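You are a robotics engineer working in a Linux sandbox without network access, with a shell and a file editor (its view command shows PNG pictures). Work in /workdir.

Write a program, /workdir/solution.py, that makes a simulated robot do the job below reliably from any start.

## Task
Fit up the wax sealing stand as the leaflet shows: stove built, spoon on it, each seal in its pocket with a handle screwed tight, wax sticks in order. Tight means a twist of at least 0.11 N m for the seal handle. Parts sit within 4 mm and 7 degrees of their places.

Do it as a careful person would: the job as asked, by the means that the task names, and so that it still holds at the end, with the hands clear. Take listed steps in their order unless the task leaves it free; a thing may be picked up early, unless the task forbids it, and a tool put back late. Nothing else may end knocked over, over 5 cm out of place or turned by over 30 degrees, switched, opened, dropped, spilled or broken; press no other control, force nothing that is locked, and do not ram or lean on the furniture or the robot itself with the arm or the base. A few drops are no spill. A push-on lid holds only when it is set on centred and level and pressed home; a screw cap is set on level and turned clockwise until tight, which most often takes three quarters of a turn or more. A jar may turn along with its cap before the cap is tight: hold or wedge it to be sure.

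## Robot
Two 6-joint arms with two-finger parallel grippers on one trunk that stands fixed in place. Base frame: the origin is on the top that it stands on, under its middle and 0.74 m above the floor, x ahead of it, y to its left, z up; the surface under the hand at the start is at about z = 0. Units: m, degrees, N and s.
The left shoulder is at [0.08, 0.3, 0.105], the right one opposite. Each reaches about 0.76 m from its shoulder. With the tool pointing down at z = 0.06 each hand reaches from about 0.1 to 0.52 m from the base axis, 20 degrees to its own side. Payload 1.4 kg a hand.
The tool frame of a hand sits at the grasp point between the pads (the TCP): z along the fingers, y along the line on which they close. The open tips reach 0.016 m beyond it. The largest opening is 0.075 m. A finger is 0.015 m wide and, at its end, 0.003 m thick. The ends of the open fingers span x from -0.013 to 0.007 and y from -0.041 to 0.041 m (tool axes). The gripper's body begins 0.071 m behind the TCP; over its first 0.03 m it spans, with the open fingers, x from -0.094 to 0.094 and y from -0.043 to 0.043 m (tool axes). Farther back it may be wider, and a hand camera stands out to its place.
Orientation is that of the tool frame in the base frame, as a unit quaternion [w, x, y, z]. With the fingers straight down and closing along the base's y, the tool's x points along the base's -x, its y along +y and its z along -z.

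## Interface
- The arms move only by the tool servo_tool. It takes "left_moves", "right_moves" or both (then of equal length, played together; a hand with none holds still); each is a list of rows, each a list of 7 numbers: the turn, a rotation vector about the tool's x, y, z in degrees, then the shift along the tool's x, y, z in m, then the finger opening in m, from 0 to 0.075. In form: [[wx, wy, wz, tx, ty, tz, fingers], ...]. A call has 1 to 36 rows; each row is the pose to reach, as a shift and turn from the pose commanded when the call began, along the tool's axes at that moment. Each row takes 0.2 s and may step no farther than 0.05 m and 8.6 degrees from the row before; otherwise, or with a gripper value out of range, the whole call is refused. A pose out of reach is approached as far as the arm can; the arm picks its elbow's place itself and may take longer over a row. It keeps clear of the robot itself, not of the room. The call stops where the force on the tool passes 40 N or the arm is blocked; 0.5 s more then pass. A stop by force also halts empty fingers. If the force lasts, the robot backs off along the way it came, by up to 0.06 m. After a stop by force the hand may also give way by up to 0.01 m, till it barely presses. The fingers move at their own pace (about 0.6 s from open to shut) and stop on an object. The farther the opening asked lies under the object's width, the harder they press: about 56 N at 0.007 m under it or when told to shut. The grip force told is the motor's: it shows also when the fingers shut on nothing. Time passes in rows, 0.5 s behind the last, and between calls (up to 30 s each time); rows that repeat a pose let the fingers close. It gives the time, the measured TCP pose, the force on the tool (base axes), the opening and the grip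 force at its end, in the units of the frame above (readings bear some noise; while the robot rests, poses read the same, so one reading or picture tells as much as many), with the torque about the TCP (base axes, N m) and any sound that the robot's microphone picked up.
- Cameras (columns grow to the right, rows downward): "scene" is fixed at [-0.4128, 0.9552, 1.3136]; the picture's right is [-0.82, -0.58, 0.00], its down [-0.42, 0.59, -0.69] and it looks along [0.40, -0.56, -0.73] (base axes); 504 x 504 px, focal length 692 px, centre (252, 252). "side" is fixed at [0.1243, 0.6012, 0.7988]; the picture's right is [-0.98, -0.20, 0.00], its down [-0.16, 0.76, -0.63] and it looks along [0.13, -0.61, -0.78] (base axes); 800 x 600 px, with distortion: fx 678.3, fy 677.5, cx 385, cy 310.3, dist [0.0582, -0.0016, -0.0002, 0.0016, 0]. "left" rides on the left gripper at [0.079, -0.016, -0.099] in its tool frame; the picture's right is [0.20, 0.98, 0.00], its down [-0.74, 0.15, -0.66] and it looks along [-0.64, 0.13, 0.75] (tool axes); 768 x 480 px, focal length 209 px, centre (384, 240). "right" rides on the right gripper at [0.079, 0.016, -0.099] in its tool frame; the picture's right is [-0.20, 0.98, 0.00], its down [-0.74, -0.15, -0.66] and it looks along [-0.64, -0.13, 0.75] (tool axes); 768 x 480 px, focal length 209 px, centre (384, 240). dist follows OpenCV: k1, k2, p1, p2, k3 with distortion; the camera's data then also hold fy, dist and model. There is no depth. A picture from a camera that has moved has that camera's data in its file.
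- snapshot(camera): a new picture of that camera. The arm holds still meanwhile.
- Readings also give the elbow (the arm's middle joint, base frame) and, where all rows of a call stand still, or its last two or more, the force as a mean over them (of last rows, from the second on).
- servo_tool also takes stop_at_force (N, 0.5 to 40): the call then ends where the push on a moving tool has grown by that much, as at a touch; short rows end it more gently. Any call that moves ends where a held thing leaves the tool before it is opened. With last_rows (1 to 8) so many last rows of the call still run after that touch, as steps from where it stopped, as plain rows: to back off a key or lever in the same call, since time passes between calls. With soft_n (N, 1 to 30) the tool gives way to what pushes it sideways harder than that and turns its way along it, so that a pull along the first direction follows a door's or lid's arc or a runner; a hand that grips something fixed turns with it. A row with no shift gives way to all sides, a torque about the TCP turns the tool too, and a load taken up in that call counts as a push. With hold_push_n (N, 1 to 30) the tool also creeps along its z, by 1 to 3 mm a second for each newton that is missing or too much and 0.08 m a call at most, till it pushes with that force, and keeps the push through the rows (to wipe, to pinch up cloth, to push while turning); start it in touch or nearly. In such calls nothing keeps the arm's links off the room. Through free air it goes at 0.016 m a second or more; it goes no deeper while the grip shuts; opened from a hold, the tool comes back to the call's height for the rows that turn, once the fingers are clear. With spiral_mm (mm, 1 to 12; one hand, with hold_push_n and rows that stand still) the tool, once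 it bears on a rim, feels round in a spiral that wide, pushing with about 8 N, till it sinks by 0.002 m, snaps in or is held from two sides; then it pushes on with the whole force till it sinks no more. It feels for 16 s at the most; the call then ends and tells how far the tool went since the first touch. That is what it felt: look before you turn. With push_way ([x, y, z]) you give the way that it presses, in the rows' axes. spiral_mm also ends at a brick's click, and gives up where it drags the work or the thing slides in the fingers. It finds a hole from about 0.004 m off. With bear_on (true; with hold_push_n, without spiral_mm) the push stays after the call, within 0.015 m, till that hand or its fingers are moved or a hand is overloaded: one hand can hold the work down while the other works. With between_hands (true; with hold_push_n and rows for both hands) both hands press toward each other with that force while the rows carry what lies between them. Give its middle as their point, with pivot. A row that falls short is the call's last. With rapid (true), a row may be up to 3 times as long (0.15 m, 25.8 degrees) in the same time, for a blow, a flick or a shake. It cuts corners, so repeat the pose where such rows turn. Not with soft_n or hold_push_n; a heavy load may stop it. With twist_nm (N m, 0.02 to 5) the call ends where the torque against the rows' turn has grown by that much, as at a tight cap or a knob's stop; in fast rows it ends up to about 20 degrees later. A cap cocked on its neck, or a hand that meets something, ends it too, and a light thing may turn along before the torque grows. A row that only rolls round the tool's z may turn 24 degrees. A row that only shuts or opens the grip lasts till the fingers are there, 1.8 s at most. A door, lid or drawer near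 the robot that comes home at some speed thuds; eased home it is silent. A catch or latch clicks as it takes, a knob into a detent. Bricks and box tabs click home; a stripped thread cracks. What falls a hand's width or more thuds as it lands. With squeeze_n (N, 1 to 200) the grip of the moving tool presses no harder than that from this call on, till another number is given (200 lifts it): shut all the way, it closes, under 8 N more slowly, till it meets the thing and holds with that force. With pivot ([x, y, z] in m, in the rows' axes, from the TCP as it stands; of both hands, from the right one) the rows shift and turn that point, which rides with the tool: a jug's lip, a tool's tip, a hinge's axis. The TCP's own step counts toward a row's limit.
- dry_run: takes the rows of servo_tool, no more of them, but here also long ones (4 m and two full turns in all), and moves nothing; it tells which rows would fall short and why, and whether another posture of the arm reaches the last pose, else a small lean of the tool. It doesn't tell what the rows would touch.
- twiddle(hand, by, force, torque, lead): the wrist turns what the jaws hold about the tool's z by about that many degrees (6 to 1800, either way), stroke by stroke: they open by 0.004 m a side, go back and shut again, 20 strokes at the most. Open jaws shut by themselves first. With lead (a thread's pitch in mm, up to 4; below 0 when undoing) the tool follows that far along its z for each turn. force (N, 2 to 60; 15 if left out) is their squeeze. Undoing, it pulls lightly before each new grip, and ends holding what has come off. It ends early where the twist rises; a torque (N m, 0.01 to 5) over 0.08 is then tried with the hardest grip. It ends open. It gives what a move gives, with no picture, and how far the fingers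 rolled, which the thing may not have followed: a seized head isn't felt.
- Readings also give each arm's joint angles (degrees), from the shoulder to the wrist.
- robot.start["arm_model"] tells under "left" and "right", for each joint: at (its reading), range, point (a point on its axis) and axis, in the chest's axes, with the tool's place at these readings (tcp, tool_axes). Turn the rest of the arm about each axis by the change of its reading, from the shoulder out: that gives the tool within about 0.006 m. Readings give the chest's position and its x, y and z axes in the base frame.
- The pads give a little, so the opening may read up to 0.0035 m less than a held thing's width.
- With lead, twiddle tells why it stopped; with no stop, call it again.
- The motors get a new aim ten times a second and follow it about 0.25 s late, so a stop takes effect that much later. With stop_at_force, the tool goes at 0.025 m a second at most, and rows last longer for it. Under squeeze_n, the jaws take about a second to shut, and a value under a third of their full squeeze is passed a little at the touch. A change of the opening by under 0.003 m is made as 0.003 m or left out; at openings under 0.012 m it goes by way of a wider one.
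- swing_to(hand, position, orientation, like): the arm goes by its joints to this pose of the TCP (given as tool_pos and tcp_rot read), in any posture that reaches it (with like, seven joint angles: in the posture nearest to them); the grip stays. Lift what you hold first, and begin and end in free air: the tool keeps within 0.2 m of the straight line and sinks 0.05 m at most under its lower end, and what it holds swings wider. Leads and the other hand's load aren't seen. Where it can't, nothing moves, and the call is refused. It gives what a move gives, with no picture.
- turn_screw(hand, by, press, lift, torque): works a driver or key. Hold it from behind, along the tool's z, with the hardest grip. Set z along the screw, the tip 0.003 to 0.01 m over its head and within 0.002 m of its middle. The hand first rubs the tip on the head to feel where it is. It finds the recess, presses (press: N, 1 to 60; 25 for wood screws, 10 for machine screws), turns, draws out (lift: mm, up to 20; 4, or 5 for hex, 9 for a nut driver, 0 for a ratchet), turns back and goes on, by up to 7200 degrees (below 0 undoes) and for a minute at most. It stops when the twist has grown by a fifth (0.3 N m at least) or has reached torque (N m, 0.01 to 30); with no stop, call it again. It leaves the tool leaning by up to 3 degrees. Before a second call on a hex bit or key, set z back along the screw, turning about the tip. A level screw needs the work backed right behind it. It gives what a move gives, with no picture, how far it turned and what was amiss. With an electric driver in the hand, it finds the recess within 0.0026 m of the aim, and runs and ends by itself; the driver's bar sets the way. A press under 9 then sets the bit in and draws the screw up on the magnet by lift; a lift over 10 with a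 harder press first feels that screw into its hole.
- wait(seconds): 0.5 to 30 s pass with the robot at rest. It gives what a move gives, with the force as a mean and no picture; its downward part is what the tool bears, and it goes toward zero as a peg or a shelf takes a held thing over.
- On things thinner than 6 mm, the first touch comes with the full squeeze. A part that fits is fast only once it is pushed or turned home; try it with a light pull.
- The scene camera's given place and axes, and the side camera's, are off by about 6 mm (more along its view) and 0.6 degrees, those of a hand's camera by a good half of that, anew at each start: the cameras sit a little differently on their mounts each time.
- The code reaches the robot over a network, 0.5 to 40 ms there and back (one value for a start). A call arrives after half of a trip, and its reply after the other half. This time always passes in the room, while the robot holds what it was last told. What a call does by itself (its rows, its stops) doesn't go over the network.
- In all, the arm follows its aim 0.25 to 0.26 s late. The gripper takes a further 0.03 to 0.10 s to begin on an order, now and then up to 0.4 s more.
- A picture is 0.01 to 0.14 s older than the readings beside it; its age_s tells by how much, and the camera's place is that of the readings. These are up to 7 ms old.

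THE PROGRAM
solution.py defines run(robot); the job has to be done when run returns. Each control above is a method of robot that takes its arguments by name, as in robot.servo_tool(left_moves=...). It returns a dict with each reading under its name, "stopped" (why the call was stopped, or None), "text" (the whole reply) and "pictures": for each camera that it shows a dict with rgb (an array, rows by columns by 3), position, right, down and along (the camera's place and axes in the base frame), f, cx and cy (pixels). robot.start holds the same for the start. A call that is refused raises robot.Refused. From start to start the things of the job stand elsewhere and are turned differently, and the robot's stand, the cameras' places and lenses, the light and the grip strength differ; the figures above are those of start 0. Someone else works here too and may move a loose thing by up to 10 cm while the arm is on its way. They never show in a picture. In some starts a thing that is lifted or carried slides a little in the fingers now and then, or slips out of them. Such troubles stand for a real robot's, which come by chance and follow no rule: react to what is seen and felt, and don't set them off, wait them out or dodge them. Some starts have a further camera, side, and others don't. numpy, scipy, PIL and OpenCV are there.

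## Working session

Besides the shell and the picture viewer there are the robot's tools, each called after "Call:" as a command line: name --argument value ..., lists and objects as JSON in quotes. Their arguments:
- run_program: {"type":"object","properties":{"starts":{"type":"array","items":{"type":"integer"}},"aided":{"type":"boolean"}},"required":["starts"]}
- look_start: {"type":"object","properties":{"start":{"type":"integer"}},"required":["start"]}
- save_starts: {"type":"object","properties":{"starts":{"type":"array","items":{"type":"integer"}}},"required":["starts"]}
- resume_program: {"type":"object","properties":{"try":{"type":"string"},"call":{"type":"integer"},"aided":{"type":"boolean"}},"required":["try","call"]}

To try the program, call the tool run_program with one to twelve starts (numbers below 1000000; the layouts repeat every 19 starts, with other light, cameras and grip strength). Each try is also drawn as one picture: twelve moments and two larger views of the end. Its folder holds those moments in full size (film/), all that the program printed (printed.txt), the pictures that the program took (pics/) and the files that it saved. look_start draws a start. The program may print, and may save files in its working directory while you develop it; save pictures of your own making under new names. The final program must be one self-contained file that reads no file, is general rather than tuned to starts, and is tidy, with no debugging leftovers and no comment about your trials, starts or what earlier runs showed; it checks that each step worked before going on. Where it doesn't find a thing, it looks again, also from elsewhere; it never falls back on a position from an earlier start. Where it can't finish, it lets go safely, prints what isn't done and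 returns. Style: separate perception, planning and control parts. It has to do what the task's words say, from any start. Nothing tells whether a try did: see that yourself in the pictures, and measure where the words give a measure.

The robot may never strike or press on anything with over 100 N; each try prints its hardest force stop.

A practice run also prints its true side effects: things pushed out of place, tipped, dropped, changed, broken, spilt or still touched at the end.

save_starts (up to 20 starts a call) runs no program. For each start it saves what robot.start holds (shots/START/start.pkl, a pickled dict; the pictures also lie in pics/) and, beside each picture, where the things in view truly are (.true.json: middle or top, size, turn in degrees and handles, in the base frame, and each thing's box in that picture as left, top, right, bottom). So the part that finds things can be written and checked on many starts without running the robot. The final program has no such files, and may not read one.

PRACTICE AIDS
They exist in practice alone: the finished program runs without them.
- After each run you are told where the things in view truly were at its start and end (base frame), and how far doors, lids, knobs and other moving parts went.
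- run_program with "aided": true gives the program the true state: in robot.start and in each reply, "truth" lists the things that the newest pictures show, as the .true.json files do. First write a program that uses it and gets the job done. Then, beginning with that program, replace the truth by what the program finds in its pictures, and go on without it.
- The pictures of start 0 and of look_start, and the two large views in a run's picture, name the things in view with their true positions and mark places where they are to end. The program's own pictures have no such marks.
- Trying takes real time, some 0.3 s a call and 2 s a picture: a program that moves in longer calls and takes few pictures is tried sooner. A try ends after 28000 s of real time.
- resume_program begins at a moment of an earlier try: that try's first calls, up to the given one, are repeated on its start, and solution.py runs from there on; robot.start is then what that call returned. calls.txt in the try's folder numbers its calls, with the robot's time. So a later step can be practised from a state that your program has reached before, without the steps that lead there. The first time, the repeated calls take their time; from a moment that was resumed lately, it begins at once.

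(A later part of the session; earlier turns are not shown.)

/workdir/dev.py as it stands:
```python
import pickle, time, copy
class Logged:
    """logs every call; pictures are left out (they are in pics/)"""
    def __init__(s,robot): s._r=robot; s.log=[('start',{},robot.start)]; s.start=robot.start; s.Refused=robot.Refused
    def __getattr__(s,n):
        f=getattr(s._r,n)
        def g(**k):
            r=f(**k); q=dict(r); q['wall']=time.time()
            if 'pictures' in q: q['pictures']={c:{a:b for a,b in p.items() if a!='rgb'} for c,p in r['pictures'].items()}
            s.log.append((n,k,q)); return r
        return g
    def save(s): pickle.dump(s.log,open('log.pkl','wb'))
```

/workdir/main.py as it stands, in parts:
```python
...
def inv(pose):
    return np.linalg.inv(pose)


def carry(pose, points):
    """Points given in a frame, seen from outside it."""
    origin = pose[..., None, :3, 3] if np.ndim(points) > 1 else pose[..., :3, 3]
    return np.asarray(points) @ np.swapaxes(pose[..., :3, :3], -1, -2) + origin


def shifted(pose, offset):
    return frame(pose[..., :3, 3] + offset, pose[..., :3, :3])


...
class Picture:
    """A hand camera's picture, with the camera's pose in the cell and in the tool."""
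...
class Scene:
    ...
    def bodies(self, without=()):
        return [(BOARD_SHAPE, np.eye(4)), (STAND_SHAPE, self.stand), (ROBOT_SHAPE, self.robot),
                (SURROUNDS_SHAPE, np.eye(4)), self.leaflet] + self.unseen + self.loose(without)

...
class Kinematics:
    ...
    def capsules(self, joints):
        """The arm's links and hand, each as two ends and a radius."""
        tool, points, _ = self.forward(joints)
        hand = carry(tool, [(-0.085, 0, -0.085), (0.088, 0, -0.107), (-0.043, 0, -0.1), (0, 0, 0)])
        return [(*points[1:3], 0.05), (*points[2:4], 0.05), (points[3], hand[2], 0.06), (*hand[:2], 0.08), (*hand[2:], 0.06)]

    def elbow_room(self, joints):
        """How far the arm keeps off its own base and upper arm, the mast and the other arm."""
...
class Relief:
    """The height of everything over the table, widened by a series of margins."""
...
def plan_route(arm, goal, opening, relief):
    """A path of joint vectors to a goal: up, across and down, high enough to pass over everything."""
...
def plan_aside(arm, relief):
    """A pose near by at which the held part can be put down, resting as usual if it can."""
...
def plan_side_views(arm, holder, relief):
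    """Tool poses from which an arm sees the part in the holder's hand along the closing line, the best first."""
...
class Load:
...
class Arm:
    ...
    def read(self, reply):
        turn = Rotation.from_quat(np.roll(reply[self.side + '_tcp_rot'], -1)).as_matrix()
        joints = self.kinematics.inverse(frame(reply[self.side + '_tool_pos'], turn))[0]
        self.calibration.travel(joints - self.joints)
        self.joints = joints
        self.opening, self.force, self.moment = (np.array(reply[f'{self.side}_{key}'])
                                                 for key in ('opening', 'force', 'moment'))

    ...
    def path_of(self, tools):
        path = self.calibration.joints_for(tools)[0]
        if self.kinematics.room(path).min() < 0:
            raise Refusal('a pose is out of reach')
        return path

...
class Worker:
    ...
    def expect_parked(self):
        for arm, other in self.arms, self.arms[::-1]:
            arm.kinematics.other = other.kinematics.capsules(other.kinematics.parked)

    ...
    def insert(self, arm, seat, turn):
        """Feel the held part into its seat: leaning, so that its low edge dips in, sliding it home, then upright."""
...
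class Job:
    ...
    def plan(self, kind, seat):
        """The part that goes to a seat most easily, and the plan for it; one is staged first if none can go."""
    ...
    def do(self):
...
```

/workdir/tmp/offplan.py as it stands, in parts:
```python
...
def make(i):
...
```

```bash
            return
        part, plan = self.plan(kind, seat)
        log(kind.name, plan.arm.side, '%.2f' % plan.cost, deg(plan.arm.path_of(np.array([part.pose, plan.target]) @ plan.grasp)).round().tolist(), 't', now(self))
        turn = inv(self.scene.stand @ seat.pose) @ plan.target
        self.worker.pick(part, plan)
        self.worker.insert(plan.arm, seat, turn)
        self.worker.let_go(plan.arm)
        if part.pose is not None: log('  seated', fmt(gap(kind.aligned(part.pose, self.scene.stand @ seat.pose @ turn), self.scene.stand @ seat.pose @ turn)), true_at(part, self.scene))
        if not self.scene.accept(part, seat):
            raise Trouble(f'the {kind.name} does not sit in its place')

    def perform(self, step):
        if not self.scene.occupant(step.seat):
            self.fit(step.kind, step.seat)
        if not self.is_done(step):
            self.worker.tighten(self.scene.occupant(step.seat))

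    def attempt(self, action, *arguments):
        """Try an action, after clearing up any earlier trouble; returns whether it went through."""
        try:
            if self.upset is not None:
                self.worker.recover(self.upset)
                self.upset = None
            action(*arguments)
            return True
        except Trouble as trouble:
            print(f'Trouble: {trouble}.')
            log('TROUBLE', trouble, 't', now(self), where())
            self.upset = self.worker.arms[0].tool[:3, 3] if self.upset is None else self.upset
            return False

    def build(self):
        """Go through the steps; then inspect the stand, and do again what is amiss."""
        for _ in range(3):
            while step := self.next_step():
                if not self.attempt(self.perform, step):
                    step.failures += 1
            log('inspect', now(self))
            if self.attempt(self.worker.review, self.scene.parts) and not self.next_step():
                break

    def do(self):
        try:
            self.take_stock()
        except Trouble as trouble:
            print(f'Trouble: {trouble}.')
        else:
            self.build()
        any(self.attempt(self.worker.park, self.worker.arms[0]) for _ in range(3))
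        undone = [step.kind.name for step in self.steps if not self.is_done(step)]
        print(f'Not done: {", ".join(undone)}.' if undone else 'The stand is fitted up.')
        log('END', undone, now(self))


def run(robot):
    Job(robot).do()
EOF
cat > src/01_dev.py <<'EOF'
def log(*a):
    with open('my.txt','a') as f: print(*a,file=f)
def fmt(g): return ' '.join('%.1f'%v for v in g[:3]*1e3)+' | '+' '.join('%.1f'%v for v in deg(g[3:]))
def true_at(part,scene): return TRUE(part,scene)
def true_held(arm,pose): return HELD(arm,pose)
def now(job): return NOW(job)
def where():
    import traceback,sys
    return ' '.join('%s:%d'%(f.name,f.lineno) for f in traceback.extract_tb(sys.exc_info()[2]))
FORCE_WITNESS=False
np.set_printoptions(suppress=True,precision=1,linewidth=200)
EOF
cat > tmp/e2.py <<'EOF'
from sub import *
sub('45_plan.py','def plan_strokes','STROKE_STEPS = 48  # to a full turn\n\n\ndef plan_strokes')
sub('45_plan.py','turns(48, back)','turns(STROKE_STEPS, back)')
sub('45_plan.py','product(range(48), range(5, 22))','product(range(STROKE_STEPS), range(5, 22))')
sub('45_plan.py','min(first + count, 48)','min(first + count, STROKE_STEPS)')
s=open('/workdir/xp.py').read()
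i=s.index('def with_truth')
s=s[:i]+'''def with_truth(robot):
    def TRUE(part,scene):
        n='sealing wax stick' if 'stick' in part.kind.name else part.kind.name
        return truth(robot,n,carry(scene.pose(part),part.kind.middle)) if 'truth' in robot.start else ''
    def HELD(arm,pose):
        if 'truth' not in robot.start: return ''
        k=arm.load.part.kind;n='sealing wax stick' if 'stick' in k.name else k.name
        S=np.array([t['centre'] for t in robot.start['truth'] if t['name']=='sealing stand'][0])*[1,1,0]
        P=arm.tool@pose;c=carry(P,k.middle)
        r=[r for n_,k_,r in robot.log[::-1][:40] if n_=='snapshot'][:1]
        c_=[t for t in (r[0].get('truth',[]) if r else []) if t['name']==n]
        if not c_: return 'T?'
        t=min(c_,key=lambda t:np.linalg.norm(t['centre']-S-c))
        return 'T(%.0f %.0f %.0f t%.0f/%.0f)'%(*(c-t['centre']+S)*1e3,deg(angle_between(P[:3,2],Z)),t['tilt'])
    def NOW(job): return '%.0f/%d'%([r['time_s'] for n,k,r in robot.log if 'time_s' in r][-1],len(robot.log)-1)
    main.TRUE,main.HELD,main.NOW=TRUE,HELD,NOW
'''
s=s.replace('scene.parts.append(Part(k,frame(c-R@k.middle,R)))','P=frame(c-R@k.middle,R);next(p for p in scene.parts if p.kind is k and p.pose is None).pose=P')
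s=s.replace("if any(p.kind.name[-5:]==k.name[-5:] and np","if any(p.pose is not None and p.kind.name[-5:]==k.name[-5:] and np")
open('/workdir/xp.py','w').write(s)
EOF
./py tmp/e2.py; ./build.sh; ./py -c "import main"; python -m pyflakes main.py 2>&1 | head; sed -i 's/not p.seated\]/not p.seat and p.pose is not None]/; s/p.pose,p.seated=pl.target,True/p.pose,p.seat=pl.target,seat/; s/p.seated:/p.seat:/' tmp/offplan.py; (./py tmp/offplan.py 0 1 2 3 4 5 6 7 8 9 > tmp/o1.txt 2>&1 & ./py tmp/offplan.py 10 11 12 13 14 15 16 17 18 > tmp/o2.txt 2>&1; wait; cat tmp/o1.txt tmp/o2.txt)
```

```text
python3.13: No module named pyflakes
0 tea li:l0.8 stove :l0.8 stove :l0.9 stove :l0.9 stove :l1.1 square:r0.8 hexago:r0.8 oval s:r0.9 seal h:r2.0/r21 seal h:r2.6/r21 seal h:Sr3.1>r1.3/r21 meltin:l1.3 red wa:l0.8 green :l1.0 blue w:l0.9 4s
1 tea li:l0.8 stove :l0.9 stove :l1.0 stove :l0.9 stove :l2.0 square:r1.5 hexago:r1.2 oval s:r1.1 seal h:r1.7/l19 seal h:r1.9/r21 seal h:r1.9/r21 meltin:l2.1 red wa:l0.9 green :l1.0 blue w:l0.9 2s
2 tea li:l0.8 stove :l0.9 stove :l1.0 stove :l0.9 stove :r1.3 square:r1.5 hexago:r0.9 oval s:r1.2 seal h:r2.1/r19 seal h:r2.3/r21 seal h:r2.6/r21 meltin:l1.6 red wa:l0.9 green :l1.0 blue w:l0.9 3s
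3 tea li:l0.9 stove :l1.1 stove :l1.2 stove :l1.2 stove :r1.0 square:r1.1 hexago:r0.9 oval s:r1.0 seal h:r2.1/r21 seal h:r2.2/r21 seal h:r2.1/r21 meltin:Sr1.6>l1.2 red wa:l1.1 green :l1.3 blue w:l1.2 3s
4 tea li:l0.8 stove :l0.9 stove :l1.0 stove :l0.9 stove :l0.9 square:r1.1 hexago:r1.1 oval s:r1.2 seal h:r1.6/l19 seal h:r1.8/r21 seal h:r1.8/r21 meltin:l1.3 red wa:l0.9 green :l1.0 blue w:l0.9 3s
5 tea li:l1.1 stove :l1.1 stove :l1.2 stove :l1.2 stove :r1.0 square:r0.9 hexago:r1.0 oval s:r1.1 seal h:r1.6/r21 seal h:r2.4/r21 seal h:r3.0/r21 meltin:l1.5 red wa:l1.1 green :l1.3 blue w:l1.2 2s
6 tea li:r0.7 stove :l0.9 stove :l1.0 stove :l1.0 stove :r1.0 square:r1.1 hexago:r0.8 oval s:r0.8 seal h:r1.5/r21 seal h:r1.9/r21 seal h:r1.7/r21 meltin:l1.7 red wa:l1.0 green :l1.1 blue w:l1.0 3s
7 tea li:l0.8 stove :l0.9 stove :l0.9 stove :l0.9 stove :r1.1 square:r1.5 hexago:r1.0 oval s:r1.0 seal h:r2.2/l19 seal h:r2.3/r21 seal h:r2.5/r21 meltin:l1.1 red wa:l0.9 green :l1.0 blue w:l0.9 2s
8 tea li:l0.8 stove :l0.9 stove :l0.9 stove :l0.9 stove :l0.9 square:r1.1 hexago:r0.8 oval s:r1.3 seal h:r2.9/r19 seal h:r3.2/r21 seal h:Sr1.1>r1.4/r21 meltin:l1.3 red wa:l0.9 green :l1.0 blue w:l0.9 5s
9 tea li:r7.6 stove :l0.8 stove :l0.9 stove :l0.9 stove :l2.1 square:r1.0 hexago:r0.8 oval s:r0.8 seal h:r1.5/r21 seal h:r2.1/r21 seal h:r2.0/r21 meltin:l2.0 red wa:l0.8 green :l1.0 blue w:l0.9 2s
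10 tea li:l0.8 stove :l1.0 stove :l1.1 stove :l1.1 stove :l1.6 square:r1.0 hexago:r0.9 oval s:r1.0 seal h:r2.3/r21 seal h:Sr3.7>r1.4/r21 seal h:FAIL meltin:FAIL red wa:l1.0 green :l1.1 blue w:l1.1 7s
11 tea li:l0.8 stove :l1.0 stove :l1.1 stove :l1.1 stove :r1.2 square:r1.0 hexago:r0.9 oval s:r0.9 seal h:r2.8/r21 seal h:r2.6/r21 seal h:r2.0/r21 meltin:l4.6 red wa:l1.0 green :l1.1 blue w:l1.1 2s
12 tea li:r0.8 stove :l1.1 stove :r1.1 stove :l1.2 stove :Sr7.6>r0.8 square:r1.1 hexago:r0.8 oval s:r0.7 seal h:r1.9/r21 seal h:r2.2/r21 seal h:r3.9/r21 meltin:l3.4 red wa:l1.1 green :l1.2 blue w:l1.2 3s
Traceback (most recent call last):
  File "/workdir/tmp/offplan.py", line 20, in <module>
    job=make(i);sc=job.scene;t0=time.time();out=[]
  File "/workdir/tmp/offplan.py", line 11, in make
    r.log=[('s',{},{'truth':T})];job=Job(r);true_parts(r,job.scene)
                                            ~~~~~~~~~~^^^^^^^^^^^^^
  File "/workdir/xp.py", line 45, in true_parts
    S=np.array([t['centre'] for t in T.values() if t['name']=='sealing stand'][0])*[1,1,0]
               ~~~~~~~~~~~~~~~~~~~~~~~~~~~~~~~~~~~~~~~~~~~~~~~~~~~~~~~~~~~~~~~^^^
IndexError: list index out of range
```

```bash
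cd /workdir; cat > tmp/undef.py <<'EOF'
import ast,sys,builtins,symtable
src=open(sys.argv[1]).read();top=symtable.symtable(src,'m','exec')
G={s.get_name() for s in top.get_symbols() if s.is_assigned() or s.is_imported() or s.is_namespace()}|set(dir(builtins));used=set()
def walk(t):
    for s in t.get_symbols():
        if s.is_referenced(): used.add(s.get_name())
        if s.is_global() and s.is_referenced() and s.get_name() not in G: print('undefined',s.get_name(),t.get_name())
        if t.get_type()=='function' and s.is_local() and s.is_assigned() and not s.is_referenced() and s.get_name()!='_' and not any(s.get_name() in c.get_identifiers() for c in t.get_children()): print('unused local',s.get_name(),t.get_name())
    for c in t.get_children(): walk(c)
walk(top);print('unused globals',G-set(dir(builtins))-used)
tree=ast.parse(src);attrs={n.attr for n in ast.walk(tree) if isinstance(n,ast.Attribute) and isinstance(n.ctx,ast.Load)}
defs={n.name for c in ast.walk(tree) if isinstance(c,ast.ClassDef) for n in c.body if isinstance(n,ast.FunctionDef)}
stored={n.attr for n in ast.walk(tree) if isinstance(n,ast.Attribute) and isinstance(n.ctx,ast.Store)}
print('unused methods/attrs',{d for d in (defs|stored)-attrs if not d.startswith('__')})
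EOF
./py tmp/undef.py main.py
cat > tmp/t_side.py <<'EOF'
from offplan import *
job=make(1);sc=job.scene;w=job.worker
for a in w.arms:
    d=w.arms[0].robot.start['pictures'][a.side];a.blank=Picture(d,a.mount,.075)
for step in job.steps:
    kind,seat=step.kind,step.seat
    p,pl=job.plan(kind,seat);arm=pl.arm;other=[a for a in w.arms if a is not arm][0]
    arm.load=Load(p,inv(pl.grasp),pl.width);p.pose=None;arm.opening=pl.width
    arm.joints=arm.path_of(shifted(pl.target@pl.grasp,(seat.depth+.012)*Z))
    t0=time.time();other.kinematics.other=arm.kinematics.capsules(arm.joints);p.pose=arm.held
    T=plan_side_views(other,arm,Relief(sc.bodies()));t1=time.time()
    if len(T):
        eye=carry(inv(arm.tool),carry(T[0],other.mount[:3,3]));path=plan_route(other,other.path_of(T[0]),.075,Relief(sc.bodies()));room=other.kinematics.elbow_room(path).min()
    w.expect_parked();p.pose=None;t2=time.time()
    A=plan_aside(arm,Relief(sc.bodies()))
    print(kind.name,arm.side,len(T),len(T) and ((eye*1e3).round(),round(room,3)),'%.1fs'%(t1-t0),'aside',(A[:3,3]*1e3).round(),A[2,:3],'%.1fs'%(time.time()-t2))
    p.pose,p.seat=pl.target,seat;arm.load=None;arm.joints=arm.kinematics.parked
EOF
./py tmp/t_side.py
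```

```text
undefined TRUE true_at
undefined HELD true_held
undefined NOW now
unused local thick finger_points
unused local middle resting
unused local i genexpr
unused local hand elbow_room
unused local radii elbow_room
unused local forearm elbow_room
unused local start ramp
unused local before ramp
unused local end ramp
unused local after ramp
unused local arms plan
unused local targets plan
unused globals {'wax_stick', 'run'}
unused methods/attrs set()
tea light left 239 (array([  19., -240., -104.]), np.float64(0.061)) 0.1s aside [-140.   20.    9.] [0. 0. 1.] 0.1s
stove leg left 222 (array([   2., -211.,  -69.]), np.float64(0.061)) 0.1s aside [-100.   20.    9.] [0. 0. 1.] 0.1s
stove leg left 201 (array([ -51., -215.,  -60.]), np.float64(0.027)) 0.1s aside [-100.   20.    9.] [0. 0. 1.] 0.1s
stove leg left 203 (array([ -33., -219.,  -33.]), np.float64(0.034)) 0.1s aside [-100.   20.    9.] [0. 0. 1.] 0.1s
stove plate left 123 (array([ 115., -175.,  -57.]), np.float64(0.027)) 0.1s aside [-134.   23.    9.] [0. 0. 1.] 0.1s
square seal right 102 (array([  22.,  206., -149.]), np.float64(0.045)) 0.1s aside [-140. -100.    9.] [0. 0. 1.] 0.1s
hexagon seal right 237 (array([ -56.,  208., -105.]), np.float64(0.026)) 0.1s aside [ -20. -180.    9.] [0. 0. 1.] 0.1s
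oval seal right 119 (array([-48., 252.,  -5.]), np.float64(0.022)) 0.1s aside [-140. -100.    9.] [0. 0. 1.] 0.1s
seal handle right 193 (array([-15., 197., -65.]), np.float64(0.035)) 0.1s aside [-110. -158.   17.] [-1.   0.   0.1] 0.1s
seal handle right 169 (array([-76., 208., -37.]), np.float64(0.025)) 0.1s aside [-100. -145.   17.] [-1.   0.   0.1] 0.1s
seal handle right 172 (array([-51., 172.,  -3.]), np.float64(0.05)) 0.1s aside [-100. -145.   17.] [-1.  -0.3  0.1] 0.1s
melting spoon left 106 (array([ 91., 255., -24.]), np.float64(0.049)) 0.1s aside [-103.  161.    9.] [-0.1  0.   1. ] 0.1s
red wax stick left 153 (array([  16., -298.,  -39.]), np.float64(0.045)) 0.1s aside [-100.  140.    9.] [0. 0. 1.] 0.1s
green wax stick left 157 (array([  34., -276.,  -44.]), np.float64(0.025)) 0.1s aside [-100.  100.    9.] [0. 0. 1.] 0.1s
blue wax stick left 126 (array([  55., -195.,  -84.]), np.float64(0.053)) 0.1s aside [-100.   60.    9.] [0. 0. 1.] 0.1s
```

```bash
cd /workdir; cat > solution.py <<'EOF'
import sys,os; sys.path.insert(0,'/workdir')
from xp import *
main.FORCE_WITNESS=os.getcwd().endswith('start2')
@wrapped
def run(robot):
    Job(robot).do()
EOF
```

```text
(no output)
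```

Call:
run_program --starts '[1,2,3,4]' --aided true

```text
start 1: the program ran to its end; ended at 2378 s after 1255 calls; force stops 0; side effects: none; picture: runs/018_start1/film.png
truly, at the start (base frame, m): tea light middle [0.244, 0.298, 0.016], turned 16.0 degrees; stove leg middle [0.377, 0.24, 0.044], turned -90.0 degrees; stove leg middle [0.422, 0.24, 0.044], turned -90.0 degrees; stove leg middle [0.467, 0.24, 0.044], turned -90.0 degrees; stove plate middle [0.169, 0.055, 0.011], turned -57.0 degrees; melting spoon middle [0.286, 0.18, 0.016], turned 105.0 degrees; square seal middle [0.492, -0.175, 0.023], turned -112.0 degrees; hexagon seal middle [0.357, -0.14, 0.023], turned -150.0 degrees; oval seal middle [0.309, -0.152, 0.023], turned 70.0 degrees; sealing wax stick middle [0.422, 0.305, 0.054], turned -90.0 degrees; sealing wax stick middle [0.467, 0.305, 0.054], turned -90.0 degrees; sealing wax stick middle [0.377, 0.305, 0.054], turned -90.0 degrees; seal handle middle [0.398, -0.285, 0.021], turned -71.0 degrees; seal handle middle [0.366, -0.186, 0.021], turned 148.0 degrees; seal handle middle [0.324, -0.204, 0.021], turned -70.0 degrees; sealing stand middle [0.407, 0.04, 0.051], turned -90.0 degrees
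truly, at the end (base frame, m): tea light middle [0.432, 0.08, 0.04], turned 28.0 degrees; stove leg middle [0.455, 0.093, 0.054], turned -110.0 degrees; stove leg middle [0.432, 0.053, 0.054], turned -110.0 degrees; stove leg middle [0.409, 0.093, 0.054], turned -114.0 degrees; stove plate middle [0.438, 0.084, 0.085], turned 30.0 degrees; melting spoon middle [0.431, 0.122, 0.088], turned -91.0 degrees; square seal middle [0.443, 0.0, 0.045], turned -92.0 degrees; hexagon seal middle [0.442, -0.066, 0.045], turned -153.0 degrees; oval seal middle [0.374, -0.033, 0.045], turned 87.0 degrees; sealing wax stick middle [0.363, 0.152, 0.064], turned -90.0 degrees; sealing wax stick middle [0.363, 0.112, 0.064], turned -93.0 degrees; sealing wax stick middle [0.363, 0.072, 0.064], turned -90.0 degrees; seal handle middle [0.443, 0.0, 0.085], turned -112.0 degrees; seal handle middle [0.442, -0.066, 0.085], turned -177.0 degrees; seal handle middle [0.374, -0.033, 0.085], turned -128.0 degrees; blue work board middle [0.347, 0.04, 0.013], turned -90.0 degrees
Trouble: the stove leg does not sit in its place.
Trouble: the seal handle is not where it was.
Trouble: the melting spoon does not sit in its place.
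Trouble: the red wax stick is not where it was.
Trouble: the red wax stick does not go in.
Trouble: the melting spoon does not sit in its place.
Trouble: there is no way to take the stove leg to its place.
Trouble: there is no way to take the stove leg to its place.
Trouble: there is no way to take the stove leg to its place.
Trouble: there is no way to take the stove leg to its place.
Trouble: there is no way to take the stove leg to its place.
Trouble: there is no way to take the stove leg to its place.
Trouble: there is no way to take the stove leg to its place.
Trouble: there is no way to take the stove leg to its place.
Trouble: there is no way to take the stove leg to its place.
Trouble: there is no way to take the stove leg to its place.
Trouble: there is no way to take the stove leg to its place.
Trouble: there is no way to take the stove leg to its place.
Trouble: there is no way to take the stove leg to its place.
Trouble: there is no way to take the stove leg to its place.
Trouble: there is no way to take the stove leg to its place.
Trouble: there is no way to take the stove leg to its place.
Trouble: there is no way to take the stove leg to its place.
Trouble: there is no way to take the stove leg to its place.
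Trouble: there is no way to take the stove leg to its place.
Trouble: there is no way to take the stove leg to its place.
Trouble: there is no way to take the stove leg to its place.
Trouble: there is no way to take the stove leg to its place.
Trouble: there is no way to take the stove leg to its place.
Trouble: there is no way to take the oval seal to its place.
Trouble: there is no way to take the oval seal to its place.
Trouble: there is no way to take the oval seal to its place.
Trouble: there is no way to take the oval seal to its place.
Trouble: there is no way to take the oval seal to its place.
Not done: stove leg, stove leg, stove leg.

start 2: the program ran to its end; ended at 4355 s after 2240 calls; force stops 0; side effects: none; picture: runs/018_start2/film.png
truly, at the start (base frame, m): tea light middle [0.281, 0.291, 0.016], turned -112.0 degrees; stove leg middle [0.377, 0.24, 0.044], turned -90.0 degrees; stove leg middle [0.422, 0.24, 0.044], turned -90.0 degrees; stove leg middle [0.467, 0.24, 0.044], turned -90.0 degrees; stove plate middle [0.271, -0.162, 0.013], turned -65.0 degrees; melting spoon middle [0.199, 0.233, 0.015], turned 65.0 degrees; square seal middle [0.475, -0.136, 0.023], turned 170.0 degrees; hexagon seal middle [0.293, -0.081, 0.023], turned 64.0 degrees; oval seal middle [0.351, -0.143, 0.023], turned -19.0 degrees; sealing wax stick middle [0.422, 0.305, 0.054], turned -90.0 degrees; sealing wax stick middle [0.467, 0.305, 0.054], turned -90.0 degrees; sealing wax stick middle [0.377, 0.305, 0.054], turned -90.0 degrees; seal handle middle [0.396, -0.266, 0.02], turned 25.0 degrees; seal handle middle [0.323, -0.289, 0.02], turned -52.0 degrees; seal handle middle [0.368, -0.2, 0.02], turned 5.0 degrees; sealing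 stand middle [0.407, 0.04, 0.051], turned -90.0 degrees
truly, at the end (base frame, m): tea light middle [0.432, 0.079, 0.04], turned -114.0 degrees; stove leg middle [0.454, 0.093, 0.054], turned -107.0 degrees; stove leg middle [0.432, 0.053, 0.054], turned -109.0 degrees; stove leg middle [0.408, 0.093, 0.054], turned -118.0 degrees; stove plate middle [0.432, 0.072, 0.085], turned -90.0 degrees; melting spoon middle [0.431, 0.122, 0.088], turned -90.0 degrees; square seal middle [0.442, 0.0, 0.045], turned 180.0 degrees; hexagon seal middle [0.31, -0.06, 0.022], turned -129.0 degrees; oval seal middle [0.374, -0.033, 0.045], turned 87.0 degrees; sealing wax stick middle [0.362, 0.152, 0.064], turned -91.0 degrees; sealing wax stick middle [0.318, 0.127, 0.034], turned 0.0 degrees; sealing wax stick middle [0.362, 0.072, 0.064], turned -91.0 degrees; seal handle middle [0.442, 0.0, 0.085], turned -158.0 degrees; seal handle middle [0.374, -0.033, 0.085], turned -112.0 degrees; seal handle middle [0.274, -0.032, 0.022], turned -127.0 degrees; blue work board middle [0.347, 0.04, 0.013], turned -90.0 degrees
Trouble: a pose is out of reach.
Trouble: the robot would be in its own way.
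Trouble: a pose is out of reach.
Trouble: a pose is out of reach.
Trouble: a pose is out of reach.
Trouble: a pose is out of reach.
Trouble: a pose is out of reach.
Trouble: a pose is out of reach.
Trouble: stopped in row 5 (right hand): the arm was blocked; the commanded pose is now the measured one.
Trouble: the seal handle is not gripped as planned.
Trouble: there is no way to take the hexagon seal to its place.
Trouble: there is no way to take the hexagon seal to its place.
Trouble: there is no way to take the hexagon seal to its place.
Trouble: there is no way to take the hexagon seal to its place.
Trouble: there is no way to take the hexagon seal to its place.
Trouble: there is no way to take the hexagon seal to its place.
Trouble: there is no way to take the hexagon seal to its place.
Trouble: there is no way to take the hexagon seal to its place.
Trouble: it is not clear how the seal handle sits in the hand.
Trouble: the seal handle is not where it was.
Trouble: the seal handle does not sit in its place.
Trouble: the melting spoon is not where it was.
Trouble: the melting spoon does not sit in its place.
Trouble: the green wax stick does not sit in its place.
Trouble: the green wax stick is not where it was.
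Trouble: there is no way to take the stove leg to its place.
Trouble: no stove leg is to be found.
Trouble: there is no way to take the stove leg to its place.
Trouble: there is no way to take the stove leg to its place.
Trouble: there is no way to take the stove leg to its place.
Trouble: there is no way to take the stove leg to its place.
Trouble: there is no way to take the stove leg to its place.
Trouble: there is no way to take the stove leg to its place.
Trouble: there is no way to take the stove leg to its place.
Trouble: the green wax stick is not where it was.
Trouble: the green wax stick does not sit in its place.
Trouble: there is no way to take the green wax stick to its place.
Trouble: there is no way to take the green wax stick to its place.
Trouble: there is no way to take the green wax stick to its place.
Trouble: there is no way to take the green wax stick to its place.
Trouble: the blue wax stick does not sit in its place.
Not done: stove leg, hexagon seal, seal handle, green wax stick.

start 3: the program ran to its end; ended at 2083 s after 1137 calls; force stops 0; side effects: none; picture: runs/018_start3/film.png
truly, at the start (base frame, m): tea light middle [0.183, 0.124, 0.016], turned -130.0 degrees; stove leg middle [0.377, 0.14, 0.044], turned -90.0 degrees; stove leg middle [0.422, 0.14, 0.044], turned -90.0 degrees; stove leg middle [0.467, 0.14, 0.044], turned -90.0 degrees; stove plate middle [0.192, -0.142, 0.013], turned 26.0 degrees; melting spoon middle [0.26, -0.118, 0.016], turned 91.0 degrees; square seal middle [0.501, -0.282, 0.023], turned 92.0 degrees; hexagon seal middle [0.311, -0.078, 0.023], turned -174.0 degrees; oval seal middle [0.3, -0.208, 0.023], turned -24.0 degrees; sealing wax stick middle [0.422, 0.205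, 0.054], turned -90.0 degrees; sealing wax stick middle [0.467, 0.205, 0.054], turned -90.0 degrees; sealing wax stick middle [0.377, 0.205, 0.054], turned -90.0 degrees; seal handle middle [0.422, -0.315, 0.021], turned 167.0 degrees; seal handle middle [0.407, -0.395, 0.021], turned 33.0 degrees; seal handle middle [0.341, -0.411, 0.02], turned -68.0 degrees; sealing stand middle [0.407, -0.06, 0.051], turned -90.0 degrees
truly, at the end (base frame, m): tea light middle [0.434, -0.02, 0.04], turned -91.0 degrees; stove leg middle [0.457, -0.007, 0.054], turned -88.0 degrees; stove leg middle [0.409, -0.072, 0.043], turned -28.0 degrees; stove leg middle [0.411, -0.006, 0.054], turned 165.0 degrees; stove plate middle [0.192, -0.142, 0.013], turned 26.0 degrees; melting spoon middle [0.261, -0.119, 0.016], turned 90.0 degrees; square seal middle [0.444, -0.1, 0.045], turned 88.0 degrees; hexagon seal middle [0.444, -0.166, 0.045], turned -154.0 degrees; oval seal middle [0.376, -0.132, 0.045], turned 87.0 degrees; sealing wax stick middle [0.366, 0.053, 0.064], turned -93.0 degrees; sealing wax stick middle [0.365, 0.013, 0.064], turned -91.0 degrees; sealing wax stick middle [0.365, -0.027, 0.064], turned -179.0 degrees; seal handle middle [0.376, -0.132, 0.085], turned 19.0 degrees; seal handle middle [0.444, -0.1, 0.085], turned -119.0 degrees; seal handle middle [0.444, -0.166, 0.085], turned -120.0 degrees; sealing stand middle [0.409, -0.06, 0.051], turned -90.0 degrees
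Trouble: the stove leg does not sit in its place.
Trouble: the stove leg is not gripped as planned.
Trouble: the stove leg is not gripped as planned.
Trouble: the stove leg is not gripped as planned.
Trouble: the stove leg is not gripped as planned.
Trouble: stopped in row 5 (right hand): the held thing left the tool; the commanded pose is now the measured one.
Trouble: stopped in row 9 (right hand): the held thing left the tool; the commanded pose is now the measured one.
Trouble: the stove leg does not sit in its place.
Trouble: the stove leg is not gripped as planned.
Trouble: the stove leg is not gripped as planned.
Trouble: the stove leg is not gripped as planned.
Trouble: the stove leg is not gripped as planned.
Trouble: the stove leg does not go in.
Trouble: stopped in row 19 (left hand): the held thing left the tool; the commanded pose is now the measured one.
Trouble: the seal handle does not sit in its place.
Trouble: the robot would be in its own way.
Trouble: the seal handle is not where it was.
Trouble: the seal handle does not sit in its place.
Trouble: stopped in row 6 (right hand): the held thing left the tool; the commanded pose is now the measured one.
Trouble: the seal handle does not sit in its place.
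Trouble: the blue wax stick does not sit in its place.
Not done: stove leg, stove plate, melting spoon.

start 4: the program ran to its end; ended at 2267 s after 1275 calls; force stops 0; side effects: none; picture: runs/018_start4/film.png
truly, at the start (base frame, m): tea light middle [0.232, 0.371, 0.016], turned -154.0 degrees; stove leg middle [0.377, 0.24, 0.044], turned -90.0 degrees; stove leg middle [0.422, 0.24, 0.044], turned -90.0 degrees; stove leg middle [0.467, 0.24, 0.044], turned -90.0 degrees; stove plate middle [0.231, 0.074, 0.013], turned -179.0 degrees; melting spoon middle [0.261, 0.18, 0.016], turned 12.0 degrees; square seal middle [0.3, -0.136, 0.023], turned 153.0 degrees; hexagon seal middle [0.487, -0.134, 0.023], turned -16.0 degrees; oval seal middle [0.299, 0.001, 0.023], turned 90.0 degrees; sealing wax stick middle [0.422, 0.305, 0.054], turned -90.0 degrees; sealing wax stick middle [0.467, 0.305, 0.054], turned -90.0 degrees; sealing wax stick middle [0.377, 0.305, 0.054], turned -90.0 degrees; seal handle middle [0.48, -0.311, 0.021], turned 112.0 degrees; seal handle middle [0.316, -0.239, 0.021], turned -94.0 degrees; seal handle middle [0.419, -0.329, 0.02], turned 88.0 degrees; sealing stand middle [0.407, 0.04, 0.051], turned -90.0 degrees
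truly, at the end (base frame, m): tea light middle [0.427, 0.079, 0.04], turned -165.0 degrees; stove leg middle [0.449, 0.094, 0.054], turned -111.0 degrees; stove leg middle [0.427, 0.053, 0.054], turned -106.0 degrees; stove leg middle [0.403, 0.093, 0.054], turned -116.0 degrees; stove plate middle [0.42, 0.083, 0.085], turned 152.0 degrees; melting spoon middle [0.426, 0.124, 0.088], turned -89.0 degrees; square seal middle [0.44, 0.001, 0.045], turned 92.0 degrees; hexagon seal middle [0.441, -0.066, 0.045], turned -32.0 degrees; oval seal middle [0.372, -0.035, 0.045], turned 89.0 degrees; sealing wax stick middle [0.355, 0.15, 0.064], turned 1.0 degrees; sealing wax stick middle [0.311, 0.109, 0.034], turned -178.0 degrees; sealing wax stick middle [0.265, 0.355, 0.015], turned -180.0 degrees; seal handle middle [0.372, -0.035, 0.085], turned -175.0 degrees; seal handle middle [0.44, 0.001, 0.09], turned -110.0 degrees; seal handle middle [0.441, -0.066, 0.085], turned -144.0 degrees; blue work board middle [0.347, 0.04, 0.013], turned -90.0 degrees
Trouble: the stove leg does not sit in its place.
Trouble: stopped in row 5 (right hand): the held thing left the tool; the commanded pose is now the measured one.
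Trouble: a pose is out of reach.
Trouble: a pose is out of reach.
Trouble: there is no way to take the stove leg to its place.
Trouble: there is no way to take the stove leg to its place.
Trouble: there is no way to take the stove leg to its place.
Trouble: there is no way to take the stove leg to its place.
Trouble: there is no way to take the stove leg to its place.
Trouble: there is no way to take the stove leg to its place.
Trouble: there is no way to take the stove leg to its place.
Trouble: there is no way to take the stove leg to its place.
Trouble: there is no way to take the stove leg to its place.
Trouble: a pose is out of reach.
Trouble: a pose is out of reach.
Trouble: a pose is out of reach.
Trouble: a pose is out of reach.
Trouble: a pose is out of reach.
Trouble: a pose is out of reach.
Trouble: the melting spoon does not sit in its place.
Trouble: the red wax stick does not sit in its place.
Trouble: the red wax stick is not where it was.
Trouble: the red wax stick is not where it was.
Trouble: the red wax stick does not go in.
Trouble: the red wax stick does not sit in its place.
Trouble: the green wax stick does not sit in its place.
Trouble: the green wax stick is not where it was.
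Trouble: the green wax stick is not where it was.
Trouble: the green wax stick does not go in.
Trouble: there is no way to take the green wax stick to its place.
Trouble: there is no way to take the green wax stick to its place.
Trouble: the green wax stick does not sit in its place.
Trouble: the green wax stick is not where it was.
Trouble: stopped in row 8 (left hand): the held thing left the tool; the commanded pose is now the measured one.
Trouble: stopped in row 28 (left hand): the held thing left the tool; the commanded pose is now the measured one.
Trouble: there is no way to take the blue wax stick to its place.
Trouble: there is no way to take the blue wax stick to its place.
Trouble: there is no way to take the blue wax stick to its place.
Trouble: there is no way to take the blue wax stick to its place.
Trouble: there is no way to take the blue wax stick to its place.
Trouble: there is no way to take the blue wax stick to its place.
Not done: stove leg, seal handle, green wax stick, blue wax stick.
```

```bash
cd /workdir; wc -l runs/018_*/my.txt; grep -v '^      ' runs/018_start1/my.txt | grep -v 'stroke \|  pick \|stock' | cut -c1-150 | head -150
```

```text
   936 runs/018_start1/my.txt
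  1231 runs/018_start2/my.txt
   805 runs/018_start3/my.txt
   892 runs/018_start4/my.txt
  3864 total
 survey 219 0.31 15 3
leaflet 5.551115123125783e-17 0.9285007016412143 -0.00884374450234806
 survey 229 0.31 15 2
 seek inf [('stove plate', array([-241.,   21.,   10.]), '(-238 15 11 y-57 t10)')]
tea light left 0.85 [[-11.0, -26.0, 147.0, 44.0, 66.0, -49.0], [29.0, 22.0, 96.0, 36.0, 90.0, 1.0]] t 183/76
    track tea light 0.8 0.4 -1.7 | 2.7 0.5 0.0 90 0.54
    track tea light -0.4 -0.3 0.5 | -1.4 0.2 -0.0 180 0.49
    track tea light 0.1 -0.0 -0.0 | 0.0 -0.1 -0.0 259 0.48
    track tea light 0.1 -0.0 -0.1 | -0.0 0.0 0.0 344 0.49
  gripped 0.0364 0.038
   in hand -0.4 0.1 -0.2 | -0.0 -0.2 0.0 60 0.48 0.4 0.0364  T(1 -1 -0 t0/0)
   in hand -0.1 0.1 -0.0 | -0.1 -0.0 0.0 60 0.59 0.1 0.0364  T(1 -1 0 t0/0)
   in hand 0.8 -0.0 -1.9 | 0.0 -1.0 -0.0 59 0.69 2.5 0.0364 DOUBT T(-1 -0 1 t6/5)
   WITNESS 2 [ -34. -221.  -67.] 0.0 -0.0 0.0 | 0.0 -0.1 -0.0 120 0.54 T(0 -0 2 t6/5)
   in hand -0.0 0.0 -0.0 | -0.0 0.1 0.0 59 0.65 0.1 0.0364  T(-1 -0 2 t5/4)
  hover 150.0 1.1 0.5 0.6 | 0.1 0.1 0.0 [102  33   3  13] [ 0.2 -0.2  0.2]
   in hand 0.1 0.0 -0.1 | -0.0 0.3 0.0 32 0.55 0.2 0.0364  T(0 0 1 t0/1)
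  felt -0.9 0.1 -4.7 | 0.1 0.0 0.2 [-1.6  1.2  4. ] [ 0.2  0.1 -1. ]
  down -0.5 0.1 -4.7 | 0.1 -0.1 -0.1 [-1.2 -0.4  6. ] [ 0.1 -0.   0.1]
    track tea light -0.6 0.2 -0.3 | -0.5 1.2 -0.0 121 0.73
  seated -0.7 0.1 1.2 | -0.4 1.0 0.0 (25 40 40 y29 t0)
stove leg left 0.86 [[11.0, -8.0, 133.0, 20.0, 93.0, 4.0], [26.0, 17.0, 103.0, 24.0, 88.0, -1.0]] t 234/116
    track stove leg 1.1 -0.5 -0.0 | 0.1 0.0 -0.0 62 0.67
    track stove leg 0.4 0.1 -0.0 | -0.0 -0.0 0.0 119 0.64
    track stove leg 0.1 -0.0 0.1 | -0.1 0.0 0.0 172 0.66
  gripped 0.0066 0.008
   in hand 0.2 0.3 -0.2 | -0.1 0.2 0.1 16 0.64 0.4 0.0066  T(2 -1 -0 t0/0)
   in hand 0.0 0.3 -0.1 | -0.1 0.1 0.1 32 0.86 0.3 0.0066  T(1 -0 -0 t1/1)
   in hand -0.2 0.0 0.1 | -0.0 -0.2 0.0 32 0.77 0.2 0.0066  T(1 -1 1 t10/10)
   in hand 0.1 -0.0 -0.0 | 0.0 0.0 -0.0 32 0.65 0.1 0.0066  T(1 -1 -0 t10/10)
  hover -150.0 0.7 0.2 0.2 | 0.0 0.0 -0.0 [64 36  3  1] [ 0.2 -0.1 -0.2]
   in hand 0.0 0.1 -0.0 | -0.0 0.0 0.0 19 0.66 0.1 0.0066  T(1 -1 0 t0/1)
  felt 0.2 -0.4 -9.1 | 0.1 -0.1 -0.1 [ 1.1 -0.1  1.1] [-0.1 -0.  -0.6]
  down 0.8 -0.5 -19.9 | 0.1 0.1 -0.1 [-0.4  0.7  5.1] [-0.2 -0.1 -0.9]
    track stove leg 0.2 -0.6 -0.5 | -0.0 0.6 -0.0 110 0.64
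  seated 1.2 -1.1 -0.6 | -0.1 0.6 -0.0 (48 53 54 y-111 t0)
stove leg left 0.92 [[8.0, 2.0, 123.0, 19.0, 89.0, -0.0], [33.0, 17.0, 103.0, 24.0, 92.0, 4.0]] t 263/139
    track stove leg 1.8 -0.6 -0.1 | 0.1 -0.0 0.0 62 0.54
    track stove leg -0.7 0.1 0.0 | 0.0 0.0 0.0 119 0.50
    track stove leg -0.7 0.0 -0.1 | -0.1 0.0 -0.0 176 0.54
    track stove leg -0.3 -0.0 0.0 | -0.1 0.0 -0.0 233 0.57
    track stove leg -0.2 0.0 0.0 | -0.0 0.0 -0.0 233 0.56
  gripped 0.0067 0.008
   in hand 0.1 0.1 -0.1 | -0.1 0.1 0.0 16 0.74 0.2 0.0067  T(0 0 -1 t0/1)
   in hand -0.4 0.1 0.1 | -0.1 -0.3 0.1 32 0.79 0.4 0.0067  T(0 -0 -0 t1/1)
   in hand 0.0 0.1 -0.0 | -0.0 0.0 0.0 32 0.39 0.1 0.0067  T(0 -1 -0 t10/10)
   in hand -0.3 0.0 0.1 | -0.0 -0.3 0.0 32 0.60 0.3 0.0067  T(0 -1 1 t10/10)
  hover 90.0 0.0 0.2 -0.2 | -0.3 -0.1 -0.1 [60 36  3  3] [ 0.  -0.1 -0.8]
   in hand 0.0 0.0 -0.0 | -0.0 0.0 0.0 18 0.47 0.0 0.0067  T(1 -0 0 t0/1)
  felt 0.6 0.1 -11.1 | 0.1 0.4 -0.0 [ 1.3 -0.3  0.7] [0.2 0.  0.2]
  down 0.8 0.0 -20.0 | 0.2 0.4 -0.1 [-0.2 -0.8  4.4] [0.2 0.1 0.7]
    track stove leg 5.8 -2.1 2.4 | -2.8 -8.4 -0.0 115 0.53
  seated 6.7 -1.9 2.1 | -2.6 -8.0 0.0 (25 14 54 y-109 t0)
TROUBLE the stove leg does not sit in its place t 295/166 attempt:2181 perform:2171 fit:2167
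 survey 3 0.24 3 0
    track stove leg -1.3 2.6 -0.1 | 2.9 1.4 0.3 122 0.53
    track stove leg -0.7 0.0 0.5 | 0.5 0.6 0.0 153 0.48
    track tea light 0.6 -0.3 1.2 | -1.1 -2.2 -0.0 138 0.82
stove leg left 1.13 [[35.0, 13.0, 110.0, 15.0, 96.0, 3.0], [33.0, 17.0, 103.0, 24.0, 92.0, 4.0]] t 307/173
    track stove leg -0.9 -2.4 1.0 | -2.3 1.5 -0.3 58 0.52
    track stove leg -0.0 -0.0 -0.2 | 0.1 0.6 -0.0 112 0.47
    track stove leg -0.0 -0.0 -0.4 | 0.2 0.8 -0.0 165 0.46
    track stove leg 0.2 0.1 -0.5 | 0.5 0.9 0.0 218 0.45
    track stove leg -0.3 0.1 -0.9 | 0.7 1.6 0.0 219 0.48
  gripped 0.0067 0.008
   in hand 0.0 0.0 -0.0 | -0.0 0.0 0.0 15 0.12 0.0 0.0067  T(3 -2 1 t1/0)
   in hand 3.7 0.1 -2.7 | -0.1 3.1 0.0 34 0.67 4.6 0.0067 DOUBT T(0 -1 1 t2/1)
   in hand -0.2 0.1 0.1 | -0.0 -0.1 0.0 34 0.69 0.2 0.0067 DOUBT T(1 -1 1 t10/10)
   WITNESS 2 [  12. -184.  -45.] -0.0 -0.0 0.2 | 0.0 -2.0 -0.0 71 0.71 T(-0 -0 2 t9/10)
   in hand 0.1 0.1 -0.1 | -0.1 0.1 0.1 34 0.51 0.2 0.0067  T(-0 -0 1 t10/10)
  hover 30.0 0.4 1.2 -0.6 | 0.4 -0.0 0.1 [60 20  1 11] [ 0.1 -0.1 -0.3]
   in hand 0.0 0.0 -0.0 | -0.0 0.0 0.0 20 0.45 0.1 0.0067  T(0 0 1 t0/1)
  felt 0.4 0.2 -11.2 | 0.1 0.4 0.1 [ 0.7 -0.5  0.5] [0.1 0.4 0.1]
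  down 0.7 -0.1 -19.4 | 0.2 0.4 0.0 [-0.6  1.   5.1] [0.  0.5 0.7]
    track stove leg -0.6 -0.2 -1.5 | 0.3 1.2 0.0 106 0.50
  seated 0.2 -0.0 -0.8 | 0.4 1.5 0.0 (25 14 54 y-109 t0)
stove leg left 0.94 [[8.0, 18.0, 100.0, 36.0, 91.0, 3.0], [29.0, 16.0, 100.0, 38.0, 90.0, 1.0]] t 351/204
    track stove leg 1.2 -0.1 -0.0 | -0.1 -0.1 -0.0 63 0.65
    track stove leg 0.4 0.0 -0.0 | 0.0 -0.0 -0.0 124 0.68
    track stove leg 0.1 0.0 -0.0 | 0.0 -0.0 -0.0 183 0.67
  gripped 0.0067 0.008
   in hand 0.1 0.1 -0.0 | -0.0 0.1 0.0 14 0.32 0.1 0.0067  T(2 -1 -1 t0/0)
   in hand 0.3 0.4 -0.2 | -0.3 0.2 0.1 30 0.76 0.5 0.0067  T(1 -0 0 t1/1)
   in hand -0.0 0.1 0.0 | -0.0 -0.0 0.0 30 0.73 0.1 0.0067  T(2 0 1 t10/10)
   in hand 0.3 -0.0 -0.1 | 0.0 0.3 -0.0 31 0.71 0.3 0.0067  T(1 -0 -0 t10/10)
  hover 150.0 0.6 2.1 -0.8 | 0.2 0.2 0.1 [74 36  6 31] [0.  0.1 0.5]
   in hand -0.0 -0.0 0.0 | 0.0 -0.0 -0.0 17 0.61 0.0 0.0067  T(2 -1 0 t0/0)
  felt 0.8 -0.3 -12.1 | 0.1 0.2 0.1 [ 0.   0.6 -0.4] [-0.1  0.2  0.4]
  down 0.9 -0.2 -20.1 | 0.2 0.2 0.0 [ 1.2 -0.9  2.4] [-0.1  0.2  0.7]
    track stove leg 1.1 -0.2 -0.1 | -0.8 -0.7 -0.0 112 0.68
  seated 2.0 -0.6 -0.4 | -0.5 -0.7 0.0 (2 54 54 y-112 t0)
stove plate left 0.96 [[67.0, -17.0, 147.0, 22.0, 89.0, -20.0], [33.0, 24.0, 83.0, 51.0, 106.0, 31.0]] t 383/231
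    track stove plate 0.4 -0.0 -0.3 | -0.1 -0.6 -0.1 176 0.83
    track stove plate -0.2 -0.1 0.1 | -0.0 0.2 -0.1 352 0.84
    track stove plate 0.1 -0.1 -0.1 | 0.0 -0.0 0.0 525 0.84
    track stove plate 0.0 -0.0 -0.0 | 0.1 -0.0 0.0 698 0.85
    track stove plate 0.0 -0.0 -0.0 | 0.0 -0.0 -0.0 698 0.84
  gripped 0.0543 0.055
   in hand -0.1 0.2 -0.3 | -0.1 0.2 0.1 150 0.78 0.5 0.0543  T(-4 6 -1 t10/10)
   in hand -0.0 0.1 -0.1 | -0.1 -0.0 0.1 150 0.79 0.2 0.0543  T(-3 6 -0 t10/10)
   in hand 0.1 0.0 0.0 | -0.0 0.4 -0.0 149 0.68 0.3 0.0543  T(-6 -3 -0 t1/1)
   in hand -0.1 0.0 0.1 | -0.0 -0.1 -0.0 149 0.67 0.1 0.0543  T(-6 -3 0 t0/0)
  hover 0.0 0.4 -0.3 -0.6 | 0.1 0.1 -0.2 [78 36  2 23] [-0.1  0.2  1.4]
   in hand -0.1 0.0 0.0 | -0.0 -0.2 -0.0 149 0.69 0.2 0.0543  T(-6 -3 0 t0/0)
  felt -0.9 0.5 -7.6 | 0.1 0.0 0.1 [ 1.9 -0.8  1.1] [-0.3  0.5 -0.2]
  down -0.2 0.3 -7.8 | 0.0 -0.1 0.2 [-1.8  0.8  0.7] [-0.2  0.4  0.5]
    track stove plate 0.1 0.4 -0.4 | 0.2 -0.2 -0.3 345 0.75
  seated 0.0 0.3 0.0 | 0.1 -0.3 -0.3 (30 44 85 y30 t0)
square seal right 1.52 [[21.0, 29.0, 90.0, 39.0, 110.0, 33.0], [42.0, 36.0, 73.0, 48.0, 109.0, 32.0]] t 415/266
    track square seal 0.1 -0.1 -0.1 | -0.1 0.1 0.1 87 0.80
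    track square seal 0.1 -0.0 -0.0 | -0.1 0.0 -0.1 173 0.80
    track square seal 0.0 -0.0 -0.0 | -0.0 0.0 -0.1 260 0.79
  gripped 0.021 0.022
   in hand -0.0 -0.1 -0.0 | 0.1 -0.0 -0.0 53 0.56 0.1 0.021  T(-0 0 -1 t0/0)
   in hand -0.0 -0.1 0.0 | 0.1 -0.0 -0.1 53 0.60 0.1 0.021  T(0 0 0 t1/1)
   in hand 0.1 -0.1 -0.0 | 0.0 0.1 -0.0 53 0.74 0.1 0.021  T(0 -0 -0 t8/8)
   in hand -0.0 0.0 -0.0 | -0.0 -0.1 0.0 53 0.77 0.1 0.021  T(-1 1 0 t8/8)
  hover -135.0 1.3 -0.7 0.4 | 0.1 0.0 0.0 [45 24  2 56] [-0.1  0.4  0.7]
   in hand -0.0 -0.0 -0.0 | 0.0 -0.0 0.0 34 0.61 0.0 0.021  T(-0 0 0 t0/1)
  felt -0.6 -0.3 -7.2 | 0.0 0.2 -0.3 [-1.1 -1.2  3.1] [-0.5  0.3  0.6]
  down -0.5 -0.3 -7.3 | 0.0 0.2 -0.2 [-1.  -0.1  5.3] [-0.6  0.3  1.3]
    track square seal 0.3 -0.2 -0.5 | -0.9 -1.3 -0.5 118 0.67
  seated -0.2 -0.5 0.3 | -0.9 -1.2 -0.7 (35 -40 45 y-90 t0)
hexagon seal right 0.84 [[29.0, 2.0, 126.0, 23.0, 90.0, -7.0], [32.0, 24.0, 93.0, 34.0, 91.0, -4.0]] t 451/294
    track hexagon seal -0.1 0.2 0.0 | 0.1 0.0 0.6 90 0.75
    track hexagon seal -0.1 -0.1 0.1 | 0.0 -0.0 -0.6 168 0.72
    track hexagon seal -0.0 -0.0 0.0 | 0.0 -0.0 0.2 265 0.74
  gripped 0.0241 0.025
   in hand -0.1 -0.1 -0.0 | 0.1 -0.2 -0.1 58 0.61 0.2 0.0241  T(-0 0 -0 t0/0)
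   in hand -0.1 -0.0 0.0 | 0.0 -0.1 -0.0 60 0.69 0.1 0.0241  T(-0 -0 0 t1/1)
   in hand 0.1 -0.1 0.0 | 0.0 0.0 -0.1 60 0.69 0.1 0.0241  T(0 0 1 t7/7)
   in hand -0.0 -0.1 0.0 | 0.0 -0.1 -0.0 60 0.66 0.1 0.0241  T(0 0 1 t8/7)
  hover -150.0 0.2 -1.1 0.4 | -0.2 0.1 0.1 [62 17  6 69] [-0.2  0.2  0.6]
   in hand 0.0 0.0 0.0 | -0.0 -0.0 0.0 39 0.58 0.0 0.0241  T(-0 -0 -0 t0/1)
  felt -0.5 -0.3 -7.8 | -0.1 0.1 -0.0 [-3.  -1.   1.7] [-0.5 -0.  -2.6]
  down -0.4 -0.2 -7.8 | -0.2 0.1 -0.1 [-1.9 -0.3  2.4] [-0.6 -0.  -2.7]
    track hexagon seal -0.1 0.1 -0.1 | 0.4 -0.6 0.1 133 0.71
  seated -0.2 -0.2 0.1 | 0.4 -0.5 -0.1 (35 -106 45 y-150 t0)
oval seal right 1.37 [[35.0, -8.0, 132.0, 29.0, 103.0, 18.0], [42.0, 16.0, 102.0, 34.0, 96.0, 5.0]] t 482/319
    track oval seal -0.1 -0.2 -0.0 | 0.1 -0.1 1.4 90 0.79
    track oval seal 0.0 -0.0 0.0 | 0.0 -0.1 -0.0 182 0.81
    track oval seal 0.1 -0.0 -0.1 | 0.0 -0.0 0.2 258 0.80
    track oval seal 0.0 -0.0 -0.0 | -0.0 -0.0 -0.1 333 0.79
  gripped 0.0064 0.006
   in hand -0.1 -0.2 -0.0 | 0.1 -0.2 -0.1 65 0.80 0.3 0.0064  T(0 0 -0 t0/0)
   in hand 0.0 -0.1 0.0 | 0.1 -0.1 -0.0 65 0.82 0.1 0.0064  T(0 -0 0 t1/2)
   in hand 0.1 -0.0 -0.1 | -0.0 0.1 0.0 65 0.78 0.1 0.0064  T(-0 0 0 t8/8)
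   in hand 0.1 -0.0 -0.1 | -0.0 0.0 0.0 65 0.82 0.1 0.0064  T(0 -1 0 t8/8)
  hover -90.0 -0.2 0.3 0.5 | -0.1 -0.0 0.3 [ 45  34   6 151] [-0.4 -0.  -2.3]
   in hand -0.1 -0.0 -0.0 | 0.0 -0.2 -0.0 41 0.88 0.1 0.0064  T(-0 -0 -0 t0/0)
```

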